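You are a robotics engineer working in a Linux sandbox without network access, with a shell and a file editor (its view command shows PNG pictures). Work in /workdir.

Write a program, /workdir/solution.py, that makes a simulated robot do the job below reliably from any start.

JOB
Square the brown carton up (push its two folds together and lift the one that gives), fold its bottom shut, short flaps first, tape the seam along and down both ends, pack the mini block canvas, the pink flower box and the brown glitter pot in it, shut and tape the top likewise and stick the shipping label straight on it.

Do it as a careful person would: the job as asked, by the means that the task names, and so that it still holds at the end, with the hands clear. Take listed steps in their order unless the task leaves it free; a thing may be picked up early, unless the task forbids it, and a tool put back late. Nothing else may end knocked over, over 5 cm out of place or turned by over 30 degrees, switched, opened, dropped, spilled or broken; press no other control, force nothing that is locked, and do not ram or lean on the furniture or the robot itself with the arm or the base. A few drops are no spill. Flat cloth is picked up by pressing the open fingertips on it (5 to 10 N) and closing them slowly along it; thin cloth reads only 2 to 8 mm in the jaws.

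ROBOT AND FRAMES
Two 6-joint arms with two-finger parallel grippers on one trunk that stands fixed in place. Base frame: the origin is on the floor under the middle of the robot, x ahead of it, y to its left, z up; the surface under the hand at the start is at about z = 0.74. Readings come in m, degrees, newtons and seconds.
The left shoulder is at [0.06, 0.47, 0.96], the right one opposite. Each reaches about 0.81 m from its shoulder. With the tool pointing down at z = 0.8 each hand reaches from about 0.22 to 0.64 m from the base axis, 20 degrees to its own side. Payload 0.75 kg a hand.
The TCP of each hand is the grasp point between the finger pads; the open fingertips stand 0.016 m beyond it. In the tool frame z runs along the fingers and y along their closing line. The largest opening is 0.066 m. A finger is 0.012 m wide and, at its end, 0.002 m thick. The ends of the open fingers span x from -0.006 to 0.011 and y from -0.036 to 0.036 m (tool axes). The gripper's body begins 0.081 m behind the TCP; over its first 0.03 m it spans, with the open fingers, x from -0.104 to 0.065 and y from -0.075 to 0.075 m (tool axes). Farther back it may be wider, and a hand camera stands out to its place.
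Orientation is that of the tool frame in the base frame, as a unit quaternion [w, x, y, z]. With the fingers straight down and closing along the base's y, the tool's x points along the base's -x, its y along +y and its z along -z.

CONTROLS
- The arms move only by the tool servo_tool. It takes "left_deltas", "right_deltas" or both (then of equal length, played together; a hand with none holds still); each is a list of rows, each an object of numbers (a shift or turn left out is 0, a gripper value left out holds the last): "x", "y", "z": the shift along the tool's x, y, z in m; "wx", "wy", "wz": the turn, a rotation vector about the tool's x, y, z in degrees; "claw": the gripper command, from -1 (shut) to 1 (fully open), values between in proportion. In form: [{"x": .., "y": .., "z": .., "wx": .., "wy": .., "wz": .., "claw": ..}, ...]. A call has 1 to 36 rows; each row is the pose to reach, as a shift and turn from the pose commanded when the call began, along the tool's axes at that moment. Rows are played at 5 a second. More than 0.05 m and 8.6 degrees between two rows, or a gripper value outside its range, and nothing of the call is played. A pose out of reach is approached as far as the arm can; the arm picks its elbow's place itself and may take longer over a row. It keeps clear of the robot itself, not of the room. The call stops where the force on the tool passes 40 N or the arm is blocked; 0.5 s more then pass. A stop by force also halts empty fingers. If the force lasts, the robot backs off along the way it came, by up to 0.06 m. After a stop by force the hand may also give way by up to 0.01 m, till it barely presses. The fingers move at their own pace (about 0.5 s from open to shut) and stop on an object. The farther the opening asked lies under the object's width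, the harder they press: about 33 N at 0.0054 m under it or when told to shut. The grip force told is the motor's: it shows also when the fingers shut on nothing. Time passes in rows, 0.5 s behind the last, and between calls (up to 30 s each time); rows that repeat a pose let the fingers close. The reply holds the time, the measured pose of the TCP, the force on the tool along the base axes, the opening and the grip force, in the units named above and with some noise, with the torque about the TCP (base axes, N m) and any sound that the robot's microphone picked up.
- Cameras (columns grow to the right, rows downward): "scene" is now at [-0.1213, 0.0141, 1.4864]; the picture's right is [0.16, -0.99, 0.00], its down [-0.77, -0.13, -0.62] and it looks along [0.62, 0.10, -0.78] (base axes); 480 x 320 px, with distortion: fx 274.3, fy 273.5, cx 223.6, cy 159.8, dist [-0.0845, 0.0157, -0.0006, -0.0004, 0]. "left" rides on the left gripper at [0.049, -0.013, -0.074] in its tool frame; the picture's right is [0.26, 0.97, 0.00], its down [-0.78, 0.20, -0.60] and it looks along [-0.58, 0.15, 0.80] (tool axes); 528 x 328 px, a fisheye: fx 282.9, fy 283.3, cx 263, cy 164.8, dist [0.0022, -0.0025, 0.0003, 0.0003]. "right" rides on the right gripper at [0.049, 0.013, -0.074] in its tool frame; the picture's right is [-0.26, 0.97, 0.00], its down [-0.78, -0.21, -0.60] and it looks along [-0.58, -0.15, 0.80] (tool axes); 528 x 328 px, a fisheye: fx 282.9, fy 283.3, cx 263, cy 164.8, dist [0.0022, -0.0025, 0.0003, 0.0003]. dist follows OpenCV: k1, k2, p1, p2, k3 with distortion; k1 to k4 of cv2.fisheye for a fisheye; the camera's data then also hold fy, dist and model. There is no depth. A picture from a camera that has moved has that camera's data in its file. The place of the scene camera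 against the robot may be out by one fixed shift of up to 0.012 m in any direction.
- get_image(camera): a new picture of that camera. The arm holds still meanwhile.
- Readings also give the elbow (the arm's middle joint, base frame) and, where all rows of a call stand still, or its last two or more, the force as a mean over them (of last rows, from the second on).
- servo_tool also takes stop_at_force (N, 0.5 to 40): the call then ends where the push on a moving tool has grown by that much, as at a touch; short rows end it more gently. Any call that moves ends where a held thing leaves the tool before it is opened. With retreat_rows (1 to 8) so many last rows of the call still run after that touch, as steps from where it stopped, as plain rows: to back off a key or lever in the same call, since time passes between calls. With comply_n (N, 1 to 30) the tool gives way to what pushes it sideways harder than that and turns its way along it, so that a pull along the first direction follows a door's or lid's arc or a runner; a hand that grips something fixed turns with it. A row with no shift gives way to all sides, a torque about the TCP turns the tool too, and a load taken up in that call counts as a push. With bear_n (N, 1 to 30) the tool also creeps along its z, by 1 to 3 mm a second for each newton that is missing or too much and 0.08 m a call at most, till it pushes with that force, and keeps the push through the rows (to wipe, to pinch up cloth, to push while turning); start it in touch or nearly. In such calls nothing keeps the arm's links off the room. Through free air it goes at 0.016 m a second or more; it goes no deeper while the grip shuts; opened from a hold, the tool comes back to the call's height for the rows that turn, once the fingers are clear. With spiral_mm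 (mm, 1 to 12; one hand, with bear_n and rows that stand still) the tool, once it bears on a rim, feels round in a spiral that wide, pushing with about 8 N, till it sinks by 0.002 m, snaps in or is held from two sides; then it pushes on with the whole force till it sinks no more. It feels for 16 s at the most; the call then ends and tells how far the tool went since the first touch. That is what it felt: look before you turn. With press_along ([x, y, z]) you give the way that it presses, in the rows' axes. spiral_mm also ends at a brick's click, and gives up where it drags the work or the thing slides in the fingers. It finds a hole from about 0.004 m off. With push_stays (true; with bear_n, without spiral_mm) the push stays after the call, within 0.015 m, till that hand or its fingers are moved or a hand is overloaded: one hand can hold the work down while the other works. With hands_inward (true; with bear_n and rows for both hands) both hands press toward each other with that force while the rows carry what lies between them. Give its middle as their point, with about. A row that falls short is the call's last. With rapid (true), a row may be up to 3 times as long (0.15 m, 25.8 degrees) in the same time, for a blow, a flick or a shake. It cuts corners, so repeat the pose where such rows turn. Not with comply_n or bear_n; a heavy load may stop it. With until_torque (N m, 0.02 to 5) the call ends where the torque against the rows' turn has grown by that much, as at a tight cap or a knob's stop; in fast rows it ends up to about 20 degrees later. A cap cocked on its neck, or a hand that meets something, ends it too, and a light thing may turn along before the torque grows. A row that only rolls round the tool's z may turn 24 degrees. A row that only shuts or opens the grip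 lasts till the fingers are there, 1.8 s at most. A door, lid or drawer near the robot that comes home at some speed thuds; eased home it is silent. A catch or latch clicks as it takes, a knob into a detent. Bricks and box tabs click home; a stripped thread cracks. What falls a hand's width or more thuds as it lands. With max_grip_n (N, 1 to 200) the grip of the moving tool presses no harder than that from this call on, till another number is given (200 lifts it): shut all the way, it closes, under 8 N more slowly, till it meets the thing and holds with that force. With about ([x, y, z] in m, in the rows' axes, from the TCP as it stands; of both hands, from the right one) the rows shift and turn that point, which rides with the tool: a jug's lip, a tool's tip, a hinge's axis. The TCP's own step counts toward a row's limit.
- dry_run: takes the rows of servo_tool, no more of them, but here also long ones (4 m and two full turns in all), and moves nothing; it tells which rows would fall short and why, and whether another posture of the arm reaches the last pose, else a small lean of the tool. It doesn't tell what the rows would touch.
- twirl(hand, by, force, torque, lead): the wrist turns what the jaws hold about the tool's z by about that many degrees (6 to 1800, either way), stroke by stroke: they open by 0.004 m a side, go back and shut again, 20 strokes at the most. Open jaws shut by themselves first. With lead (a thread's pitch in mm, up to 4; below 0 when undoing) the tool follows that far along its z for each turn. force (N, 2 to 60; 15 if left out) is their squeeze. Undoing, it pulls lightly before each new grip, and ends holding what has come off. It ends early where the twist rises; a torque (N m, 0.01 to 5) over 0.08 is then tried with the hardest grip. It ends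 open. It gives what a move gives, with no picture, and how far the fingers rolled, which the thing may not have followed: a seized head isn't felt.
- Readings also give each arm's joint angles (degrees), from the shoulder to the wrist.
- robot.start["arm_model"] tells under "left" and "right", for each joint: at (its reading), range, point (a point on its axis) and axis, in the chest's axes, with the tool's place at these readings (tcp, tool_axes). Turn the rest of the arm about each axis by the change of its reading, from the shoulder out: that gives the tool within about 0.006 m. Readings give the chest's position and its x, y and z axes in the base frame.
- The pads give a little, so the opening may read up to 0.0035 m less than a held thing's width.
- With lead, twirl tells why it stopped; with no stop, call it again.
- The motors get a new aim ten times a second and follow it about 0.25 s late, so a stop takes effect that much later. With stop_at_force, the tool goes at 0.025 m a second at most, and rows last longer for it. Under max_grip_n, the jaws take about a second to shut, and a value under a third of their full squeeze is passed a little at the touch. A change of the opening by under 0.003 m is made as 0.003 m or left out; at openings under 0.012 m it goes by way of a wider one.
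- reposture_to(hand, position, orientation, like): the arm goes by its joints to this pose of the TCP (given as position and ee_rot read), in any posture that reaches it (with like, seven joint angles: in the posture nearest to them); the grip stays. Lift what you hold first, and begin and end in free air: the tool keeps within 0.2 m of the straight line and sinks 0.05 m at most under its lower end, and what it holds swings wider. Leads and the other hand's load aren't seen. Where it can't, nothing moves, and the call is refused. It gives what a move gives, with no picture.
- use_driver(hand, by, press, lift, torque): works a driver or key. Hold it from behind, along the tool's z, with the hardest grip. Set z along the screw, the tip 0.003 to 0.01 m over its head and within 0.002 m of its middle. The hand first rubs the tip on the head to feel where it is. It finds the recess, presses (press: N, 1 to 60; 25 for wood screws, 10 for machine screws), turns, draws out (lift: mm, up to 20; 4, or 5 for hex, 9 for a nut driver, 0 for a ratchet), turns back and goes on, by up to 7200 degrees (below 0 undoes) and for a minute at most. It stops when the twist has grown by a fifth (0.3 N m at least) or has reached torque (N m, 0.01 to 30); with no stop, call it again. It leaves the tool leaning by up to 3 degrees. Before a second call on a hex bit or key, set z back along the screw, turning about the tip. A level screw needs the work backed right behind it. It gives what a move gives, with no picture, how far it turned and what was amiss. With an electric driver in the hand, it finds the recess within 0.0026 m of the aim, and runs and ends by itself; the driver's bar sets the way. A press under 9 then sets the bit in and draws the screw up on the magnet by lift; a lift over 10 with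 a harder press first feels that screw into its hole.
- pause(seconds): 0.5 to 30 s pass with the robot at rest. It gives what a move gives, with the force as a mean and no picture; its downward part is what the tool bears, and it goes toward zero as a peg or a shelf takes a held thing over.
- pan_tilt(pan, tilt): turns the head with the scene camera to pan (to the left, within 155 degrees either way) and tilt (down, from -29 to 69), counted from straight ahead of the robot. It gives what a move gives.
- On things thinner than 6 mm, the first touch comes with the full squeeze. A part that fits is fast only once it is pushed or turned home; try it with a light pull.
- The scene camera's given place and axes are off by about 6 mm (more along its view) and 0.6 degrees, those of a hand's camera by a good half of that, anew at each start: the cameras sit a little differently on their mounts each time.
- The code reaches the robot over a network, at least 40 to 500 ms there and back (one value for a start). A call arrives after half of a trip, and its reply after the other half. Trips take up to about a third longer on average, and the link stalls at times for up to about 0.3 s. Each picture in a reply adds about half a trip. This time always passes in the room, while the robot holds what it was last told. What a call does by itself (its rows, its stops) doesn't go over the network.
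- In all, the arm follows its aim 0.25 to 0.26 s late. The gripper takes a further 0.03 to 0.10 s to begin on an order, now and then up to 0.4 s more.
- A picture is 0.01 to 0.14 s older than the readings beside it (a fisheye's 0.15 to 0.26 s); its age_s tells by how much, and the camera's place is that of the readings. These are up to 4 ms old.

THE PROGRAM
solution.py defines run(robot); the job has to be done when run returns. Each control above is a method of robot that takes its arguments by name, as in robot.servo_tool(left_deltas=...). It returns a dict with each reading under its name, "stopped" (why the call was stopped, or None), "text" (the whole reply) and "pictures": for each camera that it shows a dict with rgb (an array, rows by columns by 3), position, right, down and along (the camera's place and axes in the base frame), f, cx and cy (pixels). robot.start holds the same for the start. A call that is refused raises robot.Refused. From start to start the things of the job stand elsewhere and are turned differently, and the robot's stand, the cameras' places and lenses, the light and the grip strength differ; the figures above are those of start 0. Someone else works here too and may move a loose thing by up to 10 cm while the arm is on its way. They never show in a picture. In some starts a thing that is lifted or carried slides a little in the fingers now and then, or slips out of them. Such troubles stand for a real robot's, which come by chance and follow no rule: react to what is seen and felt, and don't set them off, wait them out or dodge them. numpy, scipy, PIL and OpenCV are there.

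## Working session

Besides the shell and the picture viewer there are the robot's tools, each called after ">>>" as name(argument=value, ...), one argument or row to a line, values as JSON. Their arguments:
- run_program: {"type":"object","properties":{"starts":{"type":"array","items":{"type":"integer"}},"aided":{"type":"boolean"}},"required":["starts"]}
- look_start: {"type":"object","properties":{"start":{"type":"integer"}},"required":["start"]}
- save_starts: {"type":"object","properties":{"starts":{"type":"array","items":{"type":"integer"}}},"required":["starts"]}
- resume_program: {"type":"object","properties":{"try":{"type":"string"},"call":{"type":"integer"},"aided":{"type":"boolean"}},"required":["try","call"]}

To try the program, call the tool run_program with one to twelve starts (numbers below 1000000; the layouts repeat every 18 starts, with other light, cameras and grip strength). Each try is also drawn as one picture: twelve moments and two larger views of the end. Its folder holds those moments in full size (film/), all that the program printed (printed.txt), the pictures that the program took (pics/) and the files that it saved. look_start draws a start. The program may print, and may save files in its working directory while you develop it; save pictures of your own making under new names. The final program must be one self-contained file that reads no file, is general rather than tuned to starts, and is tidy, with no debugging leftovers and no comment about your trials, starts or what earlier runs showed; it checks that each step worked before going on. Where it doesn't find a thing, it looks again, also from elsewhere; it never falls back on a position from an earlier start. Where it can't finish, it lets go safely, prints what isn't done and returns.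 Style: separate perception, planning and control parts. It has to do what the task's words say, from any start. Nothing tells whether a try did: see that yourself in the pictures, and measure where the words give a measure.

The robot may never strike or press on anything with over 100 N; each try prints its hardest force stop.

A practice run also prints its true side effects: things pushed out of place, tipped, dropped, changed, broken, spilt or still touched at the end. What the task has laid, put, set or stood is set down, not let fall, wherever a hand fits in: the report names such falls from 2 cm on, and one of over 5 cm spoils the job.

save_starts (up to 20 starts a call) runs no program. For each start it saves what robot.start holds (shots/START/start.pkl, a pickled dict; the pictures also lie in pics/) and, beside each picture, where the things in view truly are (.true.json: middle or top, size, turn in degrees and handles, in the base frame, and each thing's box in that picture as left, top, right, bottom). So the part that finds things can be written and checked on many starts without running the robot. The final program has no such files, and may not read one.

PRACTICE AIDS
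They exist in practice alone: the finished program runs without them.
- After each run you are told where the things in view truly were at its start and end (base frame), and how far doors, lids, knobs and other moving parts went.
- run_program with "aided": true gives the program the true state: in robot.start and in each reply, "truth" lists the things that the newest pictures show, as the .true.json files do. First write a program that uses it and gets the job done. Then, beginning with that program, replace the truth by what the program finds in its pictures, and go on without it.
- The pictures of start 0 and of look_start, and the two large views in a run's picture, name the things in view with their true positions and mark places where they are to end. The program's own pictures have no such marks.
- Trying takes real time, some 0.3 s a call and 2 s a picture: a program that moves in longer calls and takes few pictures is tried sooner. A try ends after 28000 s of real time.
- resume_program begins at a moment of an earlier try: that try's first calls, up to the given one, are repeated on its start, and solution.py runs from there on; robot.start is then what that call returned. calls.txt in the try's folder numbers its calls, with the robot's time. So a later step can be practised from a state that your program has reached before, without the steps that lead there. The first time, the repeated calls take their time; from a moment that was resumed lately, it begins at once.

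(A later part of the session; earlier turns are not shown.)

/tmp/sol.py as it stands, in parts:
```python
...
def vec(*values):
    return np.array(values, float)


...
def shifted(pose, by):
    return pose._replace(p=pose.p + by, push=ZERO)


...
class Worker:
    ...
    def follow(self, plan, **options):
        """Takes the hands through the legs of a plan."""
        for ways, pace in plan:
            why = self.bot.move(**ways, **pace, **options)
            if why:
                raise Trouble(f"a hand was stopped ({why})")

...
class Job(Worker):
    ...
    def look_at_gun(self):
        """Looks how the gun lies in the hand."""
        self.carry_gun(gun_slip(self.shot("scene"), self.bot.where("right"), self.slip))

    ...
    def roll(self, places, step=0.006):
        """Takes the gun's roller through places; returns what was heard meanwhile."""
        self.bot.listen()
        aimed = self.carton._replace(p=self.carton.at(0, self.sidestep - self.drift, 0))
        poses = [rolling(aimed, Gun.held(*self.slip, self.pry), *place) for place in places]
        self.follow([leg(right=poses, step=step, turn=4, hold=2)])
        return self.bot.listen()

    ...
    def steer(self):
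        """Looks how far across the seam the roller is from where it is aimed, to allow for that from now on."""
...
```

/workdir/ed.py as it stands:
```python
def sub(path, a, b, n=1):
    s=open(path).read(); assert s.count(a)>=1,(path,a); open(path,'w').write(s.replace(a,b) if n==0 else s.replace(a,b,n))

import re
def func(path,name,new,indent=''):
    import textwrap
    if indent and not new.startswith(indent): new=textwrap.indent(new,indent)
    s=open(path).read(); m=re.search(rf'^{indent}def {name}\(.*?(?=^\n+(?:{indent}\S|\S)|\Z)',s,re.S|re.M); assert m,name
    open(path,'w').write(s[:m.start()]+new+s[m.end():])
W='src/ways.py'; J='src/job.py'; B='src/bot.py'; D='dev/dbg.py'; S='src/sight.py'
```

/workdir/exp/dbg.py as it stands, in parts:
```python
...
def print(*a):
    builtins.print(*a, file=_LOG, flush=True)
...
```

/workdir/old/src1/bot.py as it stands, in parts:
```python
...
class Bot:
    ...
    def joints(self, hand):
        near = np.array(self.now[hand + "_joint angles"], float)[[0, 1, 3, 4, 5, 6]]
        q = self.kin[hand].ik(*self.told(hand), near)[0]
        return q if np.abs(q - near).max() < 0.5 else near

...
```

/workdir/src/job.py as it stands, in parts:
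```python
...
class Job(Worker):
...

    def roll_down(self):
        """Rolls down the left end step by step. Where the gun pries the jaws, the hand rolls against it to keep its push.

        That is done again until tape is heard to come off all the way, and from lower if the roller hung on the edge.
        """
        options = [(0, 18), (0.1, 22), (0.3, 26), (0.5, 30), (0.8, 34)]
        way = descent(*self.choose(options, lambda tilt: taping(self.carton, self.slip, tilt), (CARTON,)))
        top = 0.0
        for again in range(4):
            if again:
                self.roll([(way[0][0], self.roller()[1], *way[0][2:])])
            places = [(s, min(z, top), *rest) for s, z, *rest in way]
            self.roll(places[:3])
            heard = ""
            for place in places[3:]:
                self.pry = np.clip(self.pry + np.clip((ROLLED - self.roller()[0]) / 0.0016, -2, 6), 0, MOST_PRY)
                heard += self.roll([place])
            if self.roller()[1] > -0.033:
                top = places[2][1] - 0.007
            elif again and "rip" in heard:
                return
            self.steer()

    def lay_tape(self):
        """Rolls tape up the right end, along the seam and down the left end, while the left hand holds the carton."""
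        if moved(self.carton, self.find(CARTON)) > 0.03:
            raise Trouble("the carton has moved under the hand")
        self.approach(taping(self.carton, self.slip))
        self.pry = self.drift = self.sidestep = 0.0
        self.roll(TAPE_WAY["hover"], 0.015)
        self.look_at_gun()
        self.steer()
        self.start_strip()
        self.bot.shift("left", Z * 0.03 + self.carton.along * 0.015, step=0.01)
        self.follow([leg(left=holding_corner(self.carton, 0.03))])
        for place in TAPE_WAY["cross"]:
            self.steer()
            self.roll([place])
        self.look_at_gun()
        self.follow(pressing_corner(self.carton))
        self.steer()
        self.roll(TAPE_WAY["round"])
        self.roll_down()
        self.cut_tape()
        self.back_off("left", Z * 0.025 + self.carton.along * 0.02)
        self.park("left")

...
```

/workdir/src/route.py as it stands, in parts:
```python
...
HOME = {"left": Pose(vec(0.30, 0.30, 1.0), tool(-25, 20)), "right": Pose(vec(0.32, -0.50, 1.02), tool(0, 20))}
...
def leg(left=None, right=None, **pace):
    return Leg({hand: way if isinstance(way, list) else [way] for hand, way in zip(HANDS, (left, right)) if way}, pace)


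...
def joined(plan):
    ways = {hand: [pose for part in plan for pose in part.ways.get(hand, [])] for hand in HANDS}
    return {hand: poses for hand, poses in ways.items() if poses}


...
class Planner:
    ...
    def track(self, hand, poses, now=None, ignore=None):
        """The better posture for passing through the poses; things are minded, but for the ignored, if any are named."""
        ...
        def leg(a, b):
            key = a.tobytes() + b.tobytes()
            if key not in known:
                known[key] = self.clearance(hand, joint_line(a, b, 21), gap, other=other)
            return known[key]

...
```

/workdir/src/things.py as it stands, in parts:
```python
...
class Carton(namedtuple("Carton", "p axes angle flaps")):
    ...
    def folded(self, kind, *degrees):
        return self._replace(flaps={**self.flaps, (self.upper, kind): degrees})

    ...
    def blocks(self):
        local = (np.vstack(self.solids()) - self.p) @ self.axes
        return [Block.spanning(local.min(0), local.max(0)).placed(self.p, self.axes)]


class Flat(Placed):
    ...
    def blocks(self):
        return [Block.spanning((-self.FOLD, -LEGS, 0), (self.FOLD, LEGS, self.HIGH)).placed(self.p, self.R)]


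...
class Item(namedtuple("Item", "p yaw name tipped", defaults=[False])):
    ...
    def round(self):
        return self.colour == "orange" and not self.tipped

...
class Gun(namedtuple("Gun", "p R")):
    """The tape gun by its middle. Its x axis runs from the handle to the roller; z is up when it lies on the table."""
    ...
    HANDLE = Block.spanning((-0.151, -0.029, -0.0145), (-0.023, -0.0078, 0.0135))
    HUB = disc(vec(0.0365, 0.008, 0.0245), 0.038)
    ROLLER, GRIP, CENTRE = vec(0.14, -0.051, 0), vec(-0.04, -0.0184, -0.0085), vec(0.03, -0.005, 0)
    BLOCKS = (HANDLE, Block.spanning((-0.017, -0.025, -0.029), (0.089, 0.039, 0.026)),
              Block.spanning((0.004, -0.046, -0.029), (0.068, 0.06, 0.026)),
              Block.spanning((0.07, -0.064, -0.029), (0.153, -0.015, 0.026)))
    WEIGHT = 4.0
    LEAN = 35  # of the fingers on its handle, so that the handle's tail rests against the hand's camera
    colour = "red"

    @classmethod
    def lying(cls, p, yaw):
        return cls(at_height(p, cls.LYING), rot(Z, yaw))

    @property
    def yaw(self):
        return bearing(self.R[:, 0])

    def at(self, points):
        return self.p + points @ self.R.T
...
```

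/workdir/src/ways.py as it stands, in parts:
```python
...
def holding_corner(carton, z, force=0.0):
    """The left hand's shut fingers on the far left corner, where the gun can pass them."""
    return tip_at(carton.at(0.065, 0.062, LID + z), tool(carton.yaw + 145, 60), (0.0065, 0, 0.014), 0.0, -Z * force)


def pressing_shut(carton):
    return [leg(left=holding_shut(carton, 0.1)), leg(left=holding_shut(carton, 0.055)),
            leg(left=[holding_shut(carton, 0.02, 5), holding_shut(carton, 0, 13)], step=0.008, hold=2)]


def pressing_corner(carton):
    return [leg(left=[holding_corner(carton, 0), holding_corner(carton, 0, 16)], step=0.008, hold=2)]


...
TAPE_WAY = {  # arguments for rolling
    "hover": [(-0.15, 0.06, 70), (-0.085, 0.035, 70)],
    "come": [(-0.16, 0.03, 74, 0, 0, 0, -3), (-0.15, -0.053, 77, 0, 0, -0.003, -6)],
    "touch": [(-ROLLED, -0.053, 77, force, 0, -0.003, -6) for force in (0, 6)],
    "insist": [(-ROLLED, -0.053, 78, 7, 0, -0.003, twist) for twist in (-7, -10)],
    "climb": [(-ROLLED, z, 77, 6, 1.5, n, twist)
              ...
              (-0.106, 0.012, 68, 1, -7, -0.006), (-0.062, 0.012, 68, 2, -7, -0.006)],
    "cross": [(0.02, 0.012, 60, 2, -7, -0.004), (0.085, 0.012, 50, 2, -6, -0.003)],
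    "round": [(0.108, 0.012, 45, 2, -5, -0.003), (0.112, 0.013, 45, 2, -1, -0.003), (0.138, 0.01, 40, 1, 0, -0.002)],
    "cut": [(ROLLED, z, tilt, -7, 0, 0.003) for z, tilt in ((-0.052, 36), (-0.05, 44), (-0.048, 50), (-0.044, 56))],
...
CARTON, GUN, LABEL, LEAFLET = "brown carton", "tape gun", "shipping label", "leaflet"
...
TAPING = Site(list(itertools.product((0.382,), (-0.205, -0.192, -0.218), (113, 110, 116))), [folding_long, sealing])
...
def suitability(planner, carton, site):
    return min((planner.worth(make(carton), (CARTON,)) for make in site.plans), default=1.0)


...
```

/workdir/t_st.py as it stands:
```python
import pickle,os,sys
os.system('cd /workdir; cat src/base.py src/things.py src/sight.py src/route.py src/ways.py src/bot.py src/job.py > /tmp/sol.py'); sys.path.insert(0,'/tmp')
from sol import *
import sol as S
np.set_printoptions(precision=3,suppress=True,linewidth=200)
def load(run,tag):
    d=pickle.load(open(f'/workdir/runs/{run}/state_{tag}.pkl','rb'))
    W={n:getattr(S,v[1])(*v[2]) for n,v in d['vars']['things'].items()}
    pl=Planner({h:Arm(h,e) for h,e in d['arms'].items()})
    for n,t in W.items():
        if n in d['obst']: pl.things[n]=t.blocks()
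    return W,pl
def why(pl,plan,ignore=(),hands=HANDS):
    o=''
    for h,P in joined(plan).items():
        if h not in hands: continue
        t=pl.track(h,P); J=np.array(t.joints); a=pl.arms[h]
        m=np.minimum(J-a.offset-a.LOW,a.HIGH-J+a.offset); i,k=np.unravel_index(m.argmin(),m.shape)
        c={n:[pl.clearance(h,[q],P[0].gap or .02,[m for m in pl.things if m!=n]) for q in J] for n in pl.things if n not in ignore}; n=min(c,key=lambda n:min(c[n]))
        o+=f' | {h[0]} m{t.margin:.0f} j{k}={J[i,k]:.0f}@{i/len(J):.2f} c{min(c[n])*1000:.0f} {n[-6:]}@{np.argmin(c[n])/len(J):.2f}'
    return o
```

```bash
cd /workdir && python3 - <<'E'
from ed import *
sub(W,'"cross": [(0.02, 0.012, 60, 2, -7, -0.004), (0.085, 0.012, 50, 2, -6, -0.003)]','"cross": [(0.02, 0.012, 68, 2, -7, -0.004), (0.085, 0.012, 66, 2, -7, -0.003)]')
sub(W,'[(0.108, 0.012, 45, 2, -5, -0.003), (0.112, 0.013, 45, 2, -1, -0.003), (0.138, 0.01, 40, 1, 0, -0.002)]','[(0.108, 0.012, 62, 2, -6, -0.003), (0.112, 0.013, 58, 2, -1, -0.003), (0.138, 0.01, 42, 1, 0, -0.002)]')
sub(J,'''        self.roll(TAPE_WAY["hover"], 0.015)
        self.look_at_gun()
''','''        self.roll(TAPE_WAY["hover"], 0.015)
        gap = self.bot.gap("right")
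        self.look_at_gun()
''')
sub(J,'''        for place in TAPE_WAY["cross"]:
            self.steer()
            self.roll([place])
        self.look_at_gun()
        self.follow(pressing_corner(self.carton))
        self.steer()
        self.roll(TAPE_WAY["round"])
''','''        for place in TAPE_WAY["cross"]:
            self.roll_along([place], gap)
        self.look_at_gun()
        self.follow(pressing_corner(self.carton))
        self.roll_along(TAPE_WAY["round"], gap)
''')
sub(J,'''    def roll_down(self):''','''    def roll_along(self, places, gap):
        """Rolls along the seam. Where the gun hangs back, it opens the jaws wider than their gap at rest."""
        self.pry = -np.clip((self.bot.gap("right") - gap - 0.0003) * Gun.PRYING, 0, 7)
        self.steer()
        self.roll(places)

    def roll_down(self):''')
sub(J,"        top = 0.0\n        for again in range(4):","        self.pry = top = 0.0\n        for again in range(4):")
sub('src/things.py','''    colour = "red"

    @classmethod
    def lying''','''    PRYING = 4500  # degrees that it turns for each metre that it pries the jaws open
    colour = "red"

    @classmethod
    def lying''')
E
sed -n '/    def track/,/    def body/p' src/route.py; sed -n '/    def worth/,/^$/p' src/route.py; sed -n '/^def suitability/,/^$/p' src/ways.py; sed -n 144,168p src/bot.py
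cat > t_lr.py <<'E'
from t_st import *
W,pl=load('135_start210','tape'); c0=W[CARTON].folded('long',90,90); print(c0.p,c0.yaw)
for p,yaw in (((.396,-.196),110),((.399,-.195),110),((.405,-.195),108),((.41,-.2),108),((.382,-.205),113)):
    c=c0._replace(p=vec(*p,c0.p[2]),yaw=yaw); pl.things[CARTON]=c.blocks()
    P=joined(pressing_shut(c))['left']; a=pl.arms['left']
    t=pl.track('left',P,pl.track('left',[HOME['left']]).joints[0])
    up=shifted(P[-1],Z*.03+c.along*.015)
    print(p,yaw,'suit %.2f'%suitability(pl,c,TAPING),np.round(t.joints[-1]),up.p,holding_corner(c,.03).p,why(pl,[leg(left=[P[-1],up,holding_corner(c,.03)])],(CARTON,)))
E
python3 t_lr.py
```

```text
    def track(self, hand, poses, now=None, ignore=None):
        """The better posture for passing through the poses; things are minded, but for the ignored, if any are named."""
        arm, tracks = self.arms[hand], []
        gap, places, gaps = OPEN, [], []
        for a, b in zip(poses[:1] + poses, poses):
            gap, n = gap if b.gap is None else b.gap, pieces(a, b, 0.02, 5)
            places += [between(a, b, (k + 1) / n) for k in range(n)]
            gaps += [gap] * n
        first = arm.ik(*places[0])
        for q in (first, arm.flipped(first)):
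            line, margin = [], 1e3
            for place in places:
                last, q = q, arm.ik(*place, q)
                margin = min(margin, arm.margin(q), 45 - np.abs(q - last).max())
                line.append(q)
            tracks.append(Track(line, margin, 1.0))
        best = max(tracks, key=lambda t: min(t.margin, 12) - 0.03 * abs(t.joints[0][3])
                   - (0 if now is None else 0.01 * np.abs(t.joints[0] - now).max()))
        if ignore is None or best.margin < 0:
            return best
        return best._replace(clearance=self.clearance(hand, best.joints, gaps, ignore))

    def worth(self, plan, ignore=(), floor=-np.inf):
        """1 for a plan with room to spare; below 0 for one that is out of reach or runs into something."""
        value = 1.0
        for hand, poses in joined(plan).items():
            track = self.track(hand, poses, ignore=ignore)
            value = min(value, (track.margin - 2) / 10, (track.margin - 2) / 3, track.clearance / 0.012)
            if value <= floor:
                break
        return value

    def best(self, options, make, ignore=()):
        """Of the options (cost, arguments for make), the one whose plan is worth most: its worth and its arguments."""
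        chosen, top = None, -np.inf
        for cost, *arguments in sorted(options, key=lambda option: option[0]):
            if 1 - cost <= top + 0.05:
                break
            value = self.worth(make(*arguments), ignore, top + cost)
            if value - cost > top:
                chosen, top = (value, arguments), value - cost
        return chosen

    def route(self, hand, start, end, gap, other):
        """Postures to pass on the way between two others, so as to keep off things and off the other arm."""
        arm = self.arms[hand]

        def beside(q):
            p, R = arm.fk(q)
            near = [arm.ik(p + by, R, q) for by in (Z * 0.07, Z * 0.04 - R[:, 2] * 0.08, Z * 0.15, Z * 0.12 - R[:, 2] * 0.12)]
            return [[]] + [[v] for v in near if arm.margin(v) > 3 and np.abs(v - q).max() < 70]

        def leg(a, b):
            key = a.tobytes() + b.tobytes()
            if key not in known:
                known[key] = self.clearance(hand, joint_line(a, b, 21), gap, other=other)
            return known[key]

        known, chosen, top = {}, None, -np.inf
        home = arm.ik(*HOME[hand][:2])
        high = arm.ik(HOME[hand].p + Z * 0.12, HOME[hand].R)
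        wanted = min(0.025, self.clearance(hand, [start, end], gap, other=other) - 0.002)
        for middle, first, last in itertools.product(([], [home], [high]), beside(start), beside(end)):
            stops = [start] + first + middle + last + [end]
            least = np.inf
            for a, b in zip(stops, stops[1:]):
                least = min(least, leg(a, b))
                if least <= top:
                    break
            if least > top:
                chosen, top = stops[1:], least
            if top >= wanted:
                break
        return chosen
    def worth(self, plan, ignore=(), floor=-np.inf):
        """1 for a plan with room to spare; below 0 for one that is out of reach or runs into something."""
        value = 1.0
        for hand, poses in joined(plan).items():
            track = self.track(hand, poses, ignore=ignore)
            value = min(value, (track.margin - 2) / 10, (track.margin - 2) / 3, track.clearance / 0.012)
            if value <= floor:
                break
        return value

def suitability(planner, carton, site):
    return min((planner.worth(make(carton), (CARTON,)) for make in site.plans), default=1.0)


    def move(self, step=0.027, turn=6.0, hold=0, despite=("", 0), **ways):
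        """ways: for each hand a pose or a list of poses, joined by straight lines; the hands keep in step."""
        ways = {hand: [self.aim(hand)] + (way if isinstance(way, list) else [way]) for hand, way in ways.items()}
        rows = {hand: [] for hand in ways}
        last = {hand: self.posture(hand) for hand in ways}
        for k in range(1, max(map(len, ways.values()))):
            n = max(max(pieces(w[k - 1], w[k], step, turn), math.ceil(np.linalg.norm(w[k].push - w[k - 1].push) / 3))
                    for w in ways.values())
            t, dt = 0.0, 1 / n
            while t < 1 - 1e-6:
                u = min(t + dt, 1.0)
                q = {hand: self.arms[hand].ik(*between(w[k - 1], w[k], u), last[hand]) for hand, w in ways.items()}
                if max(np.abs(q[hand] - last[hand]).max() for hand in ways) > 10 and dt > 0.1 / n:
                    dt /= 2
                    continue
                for hand, w in ways.items():
                    if self.arms[hand].margin(q[hand]) < min(-2, self.arms[hand].margin(last[hand]) - 0.1):
                        raise Trouble(f"the {hand} hand does not reach {np.round(w[k].p, 2)}")
                    rows[hand].append((q[hand], w[k].gap, w[k - 1].push * (1 - u) + w[k].push * u))
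                last, t, dt = q, u, min(2 * dt, 1 / n)
        return self.play({hand: r + r[-1:] * hold for hand, r in rows.items()}, despite)

    def shift(self, hand, *offsets, **pace):
        return self.move(**{hand: [shifted(self.aim(hand), by) for by in offsets]}, **pace)
[ 0.399 -0.196  0.875] 111.75242638585497Traceback (most recent call last):
  File "/workdir/t_lr.py", line 4, in <module>
    c=c0._replace(p=vec(*p,c0.p[2]),yaw=yaw); pl.things[CARTON]=c.blocks()
    raise TypeError(f'Got unexpected field names: {list(kwds)!r}')
TypeError: Got unexpected field names: ['yaw']
```

```bash
cd /workdir && ls && wc -l src/*.py && cat t_lr.py
```

```text
__pycache__
all.sh
an1.py
an2.py
an3.py
an4.py
an5.py
an6.py
build.sh
calib_design.py
calls.py
chk.py
data.py
dev
e.py
ed.py
exp
fe.py
fitc.py
fitj.py
grab.py
join.sh
last.sh
lay.py
lg.sh
log.txt
mk.sh
mont.py
old
pg.py
pics
r3.py
r4.py
r5.py
r6.py
reach.py
reach2.py
res.sh
res2.sh
runs
sh.sh
sheet.py
shots
show.sh
sim.py
solution.py
src
start0
t.sh
t_arms.py
t_at.py
t_c3.py
t_c4.py
t_c5.py
t_c6.py
t_cal.py
t_cal2.py
t_cal3.py
t_cal4.py
t_cal5.py
t_can.py
t_can2.py
t_dim.py
t_drag.py
t_ex.py
t_ex2.py
t_ex3.py
t_ex4.py
t_ex5.py
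t_find.py
t_fing.py
t_fl.py
t_flap.py
t_free.py
t_g5.py
t_g6.py
t_gap.py
t_gr.py
t_gun.py
t_gun2.py
t_gun3.py
t_gun4.py
t_hh.py
t_hug.py
t_in.py
t_lab.py
t_lag.py
t_lag2.py
t_lead.py
t_lead2.py
t_lr.py
t_lt.py
t_lw.py
t_m2.py
t_map.py
t_mask.py
t_n.py
t_ov.py
t_pick.py
t_plan.py
t_plan2.py
t_plan3.py
t_plan4.py
t_plan5.py
t_rec.py
t_room.py
t_room2.py
t_rt.py
t_rt2.py
t_seam.py
t_seam2.py
t_seam3.py
t_seat.py
t_seat2.py
t_seat3.py
t_see.py
t_see2.py
t_see3.py
t_sh.py
t_sh2.py
t_shot.py
t_sl.py
t_sq.py
t_st.py
t_tail.py
t_tilt.py
t_tip.py
t_tip2.py
t_x.py
t_x2.py
tc.sh
tl.sh
tools.py
tt.py
v
   258 src/base.py
   198 src/bot.py
   766 src/job.py
   162 src/route.py
   398 src/sight.py
   285 src/things.py
   515 src/ways.py
  2582 total
from t_st import *
W,pl=load('135_start210','tape'); c0=W[CARTON].folded('long',90,90); print(c0.p,c0.yaw)
for p,yaw in (((.396,-.196),110),((.399,-.195),110),((.405,-.195),108),((.41,-.2),108),((.382,-.205),113)):
    c=c0._replace(p=vec(*p,c0.p[2]),yaw=yaw); pl.things[CARTON]=c.blocks()
    P=joined(pressing_shut(c))['left']; a=pl.arms['left']
    t=pl.track('left',P,pl.track('left',[HOME['left']]).joints[0])
    up=shifted(P[-1],Z*.03+c.along*.015)
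    print(p,yaw,'suit %.2f'%suitability(pl,c,TAPING),np.round(t.joints[-1]),up.p,holding_corner(c,.03).p,why(pl,[leg(left=[P[-1],up,holding_corner(c,.03)])],(CARTON,)))
```

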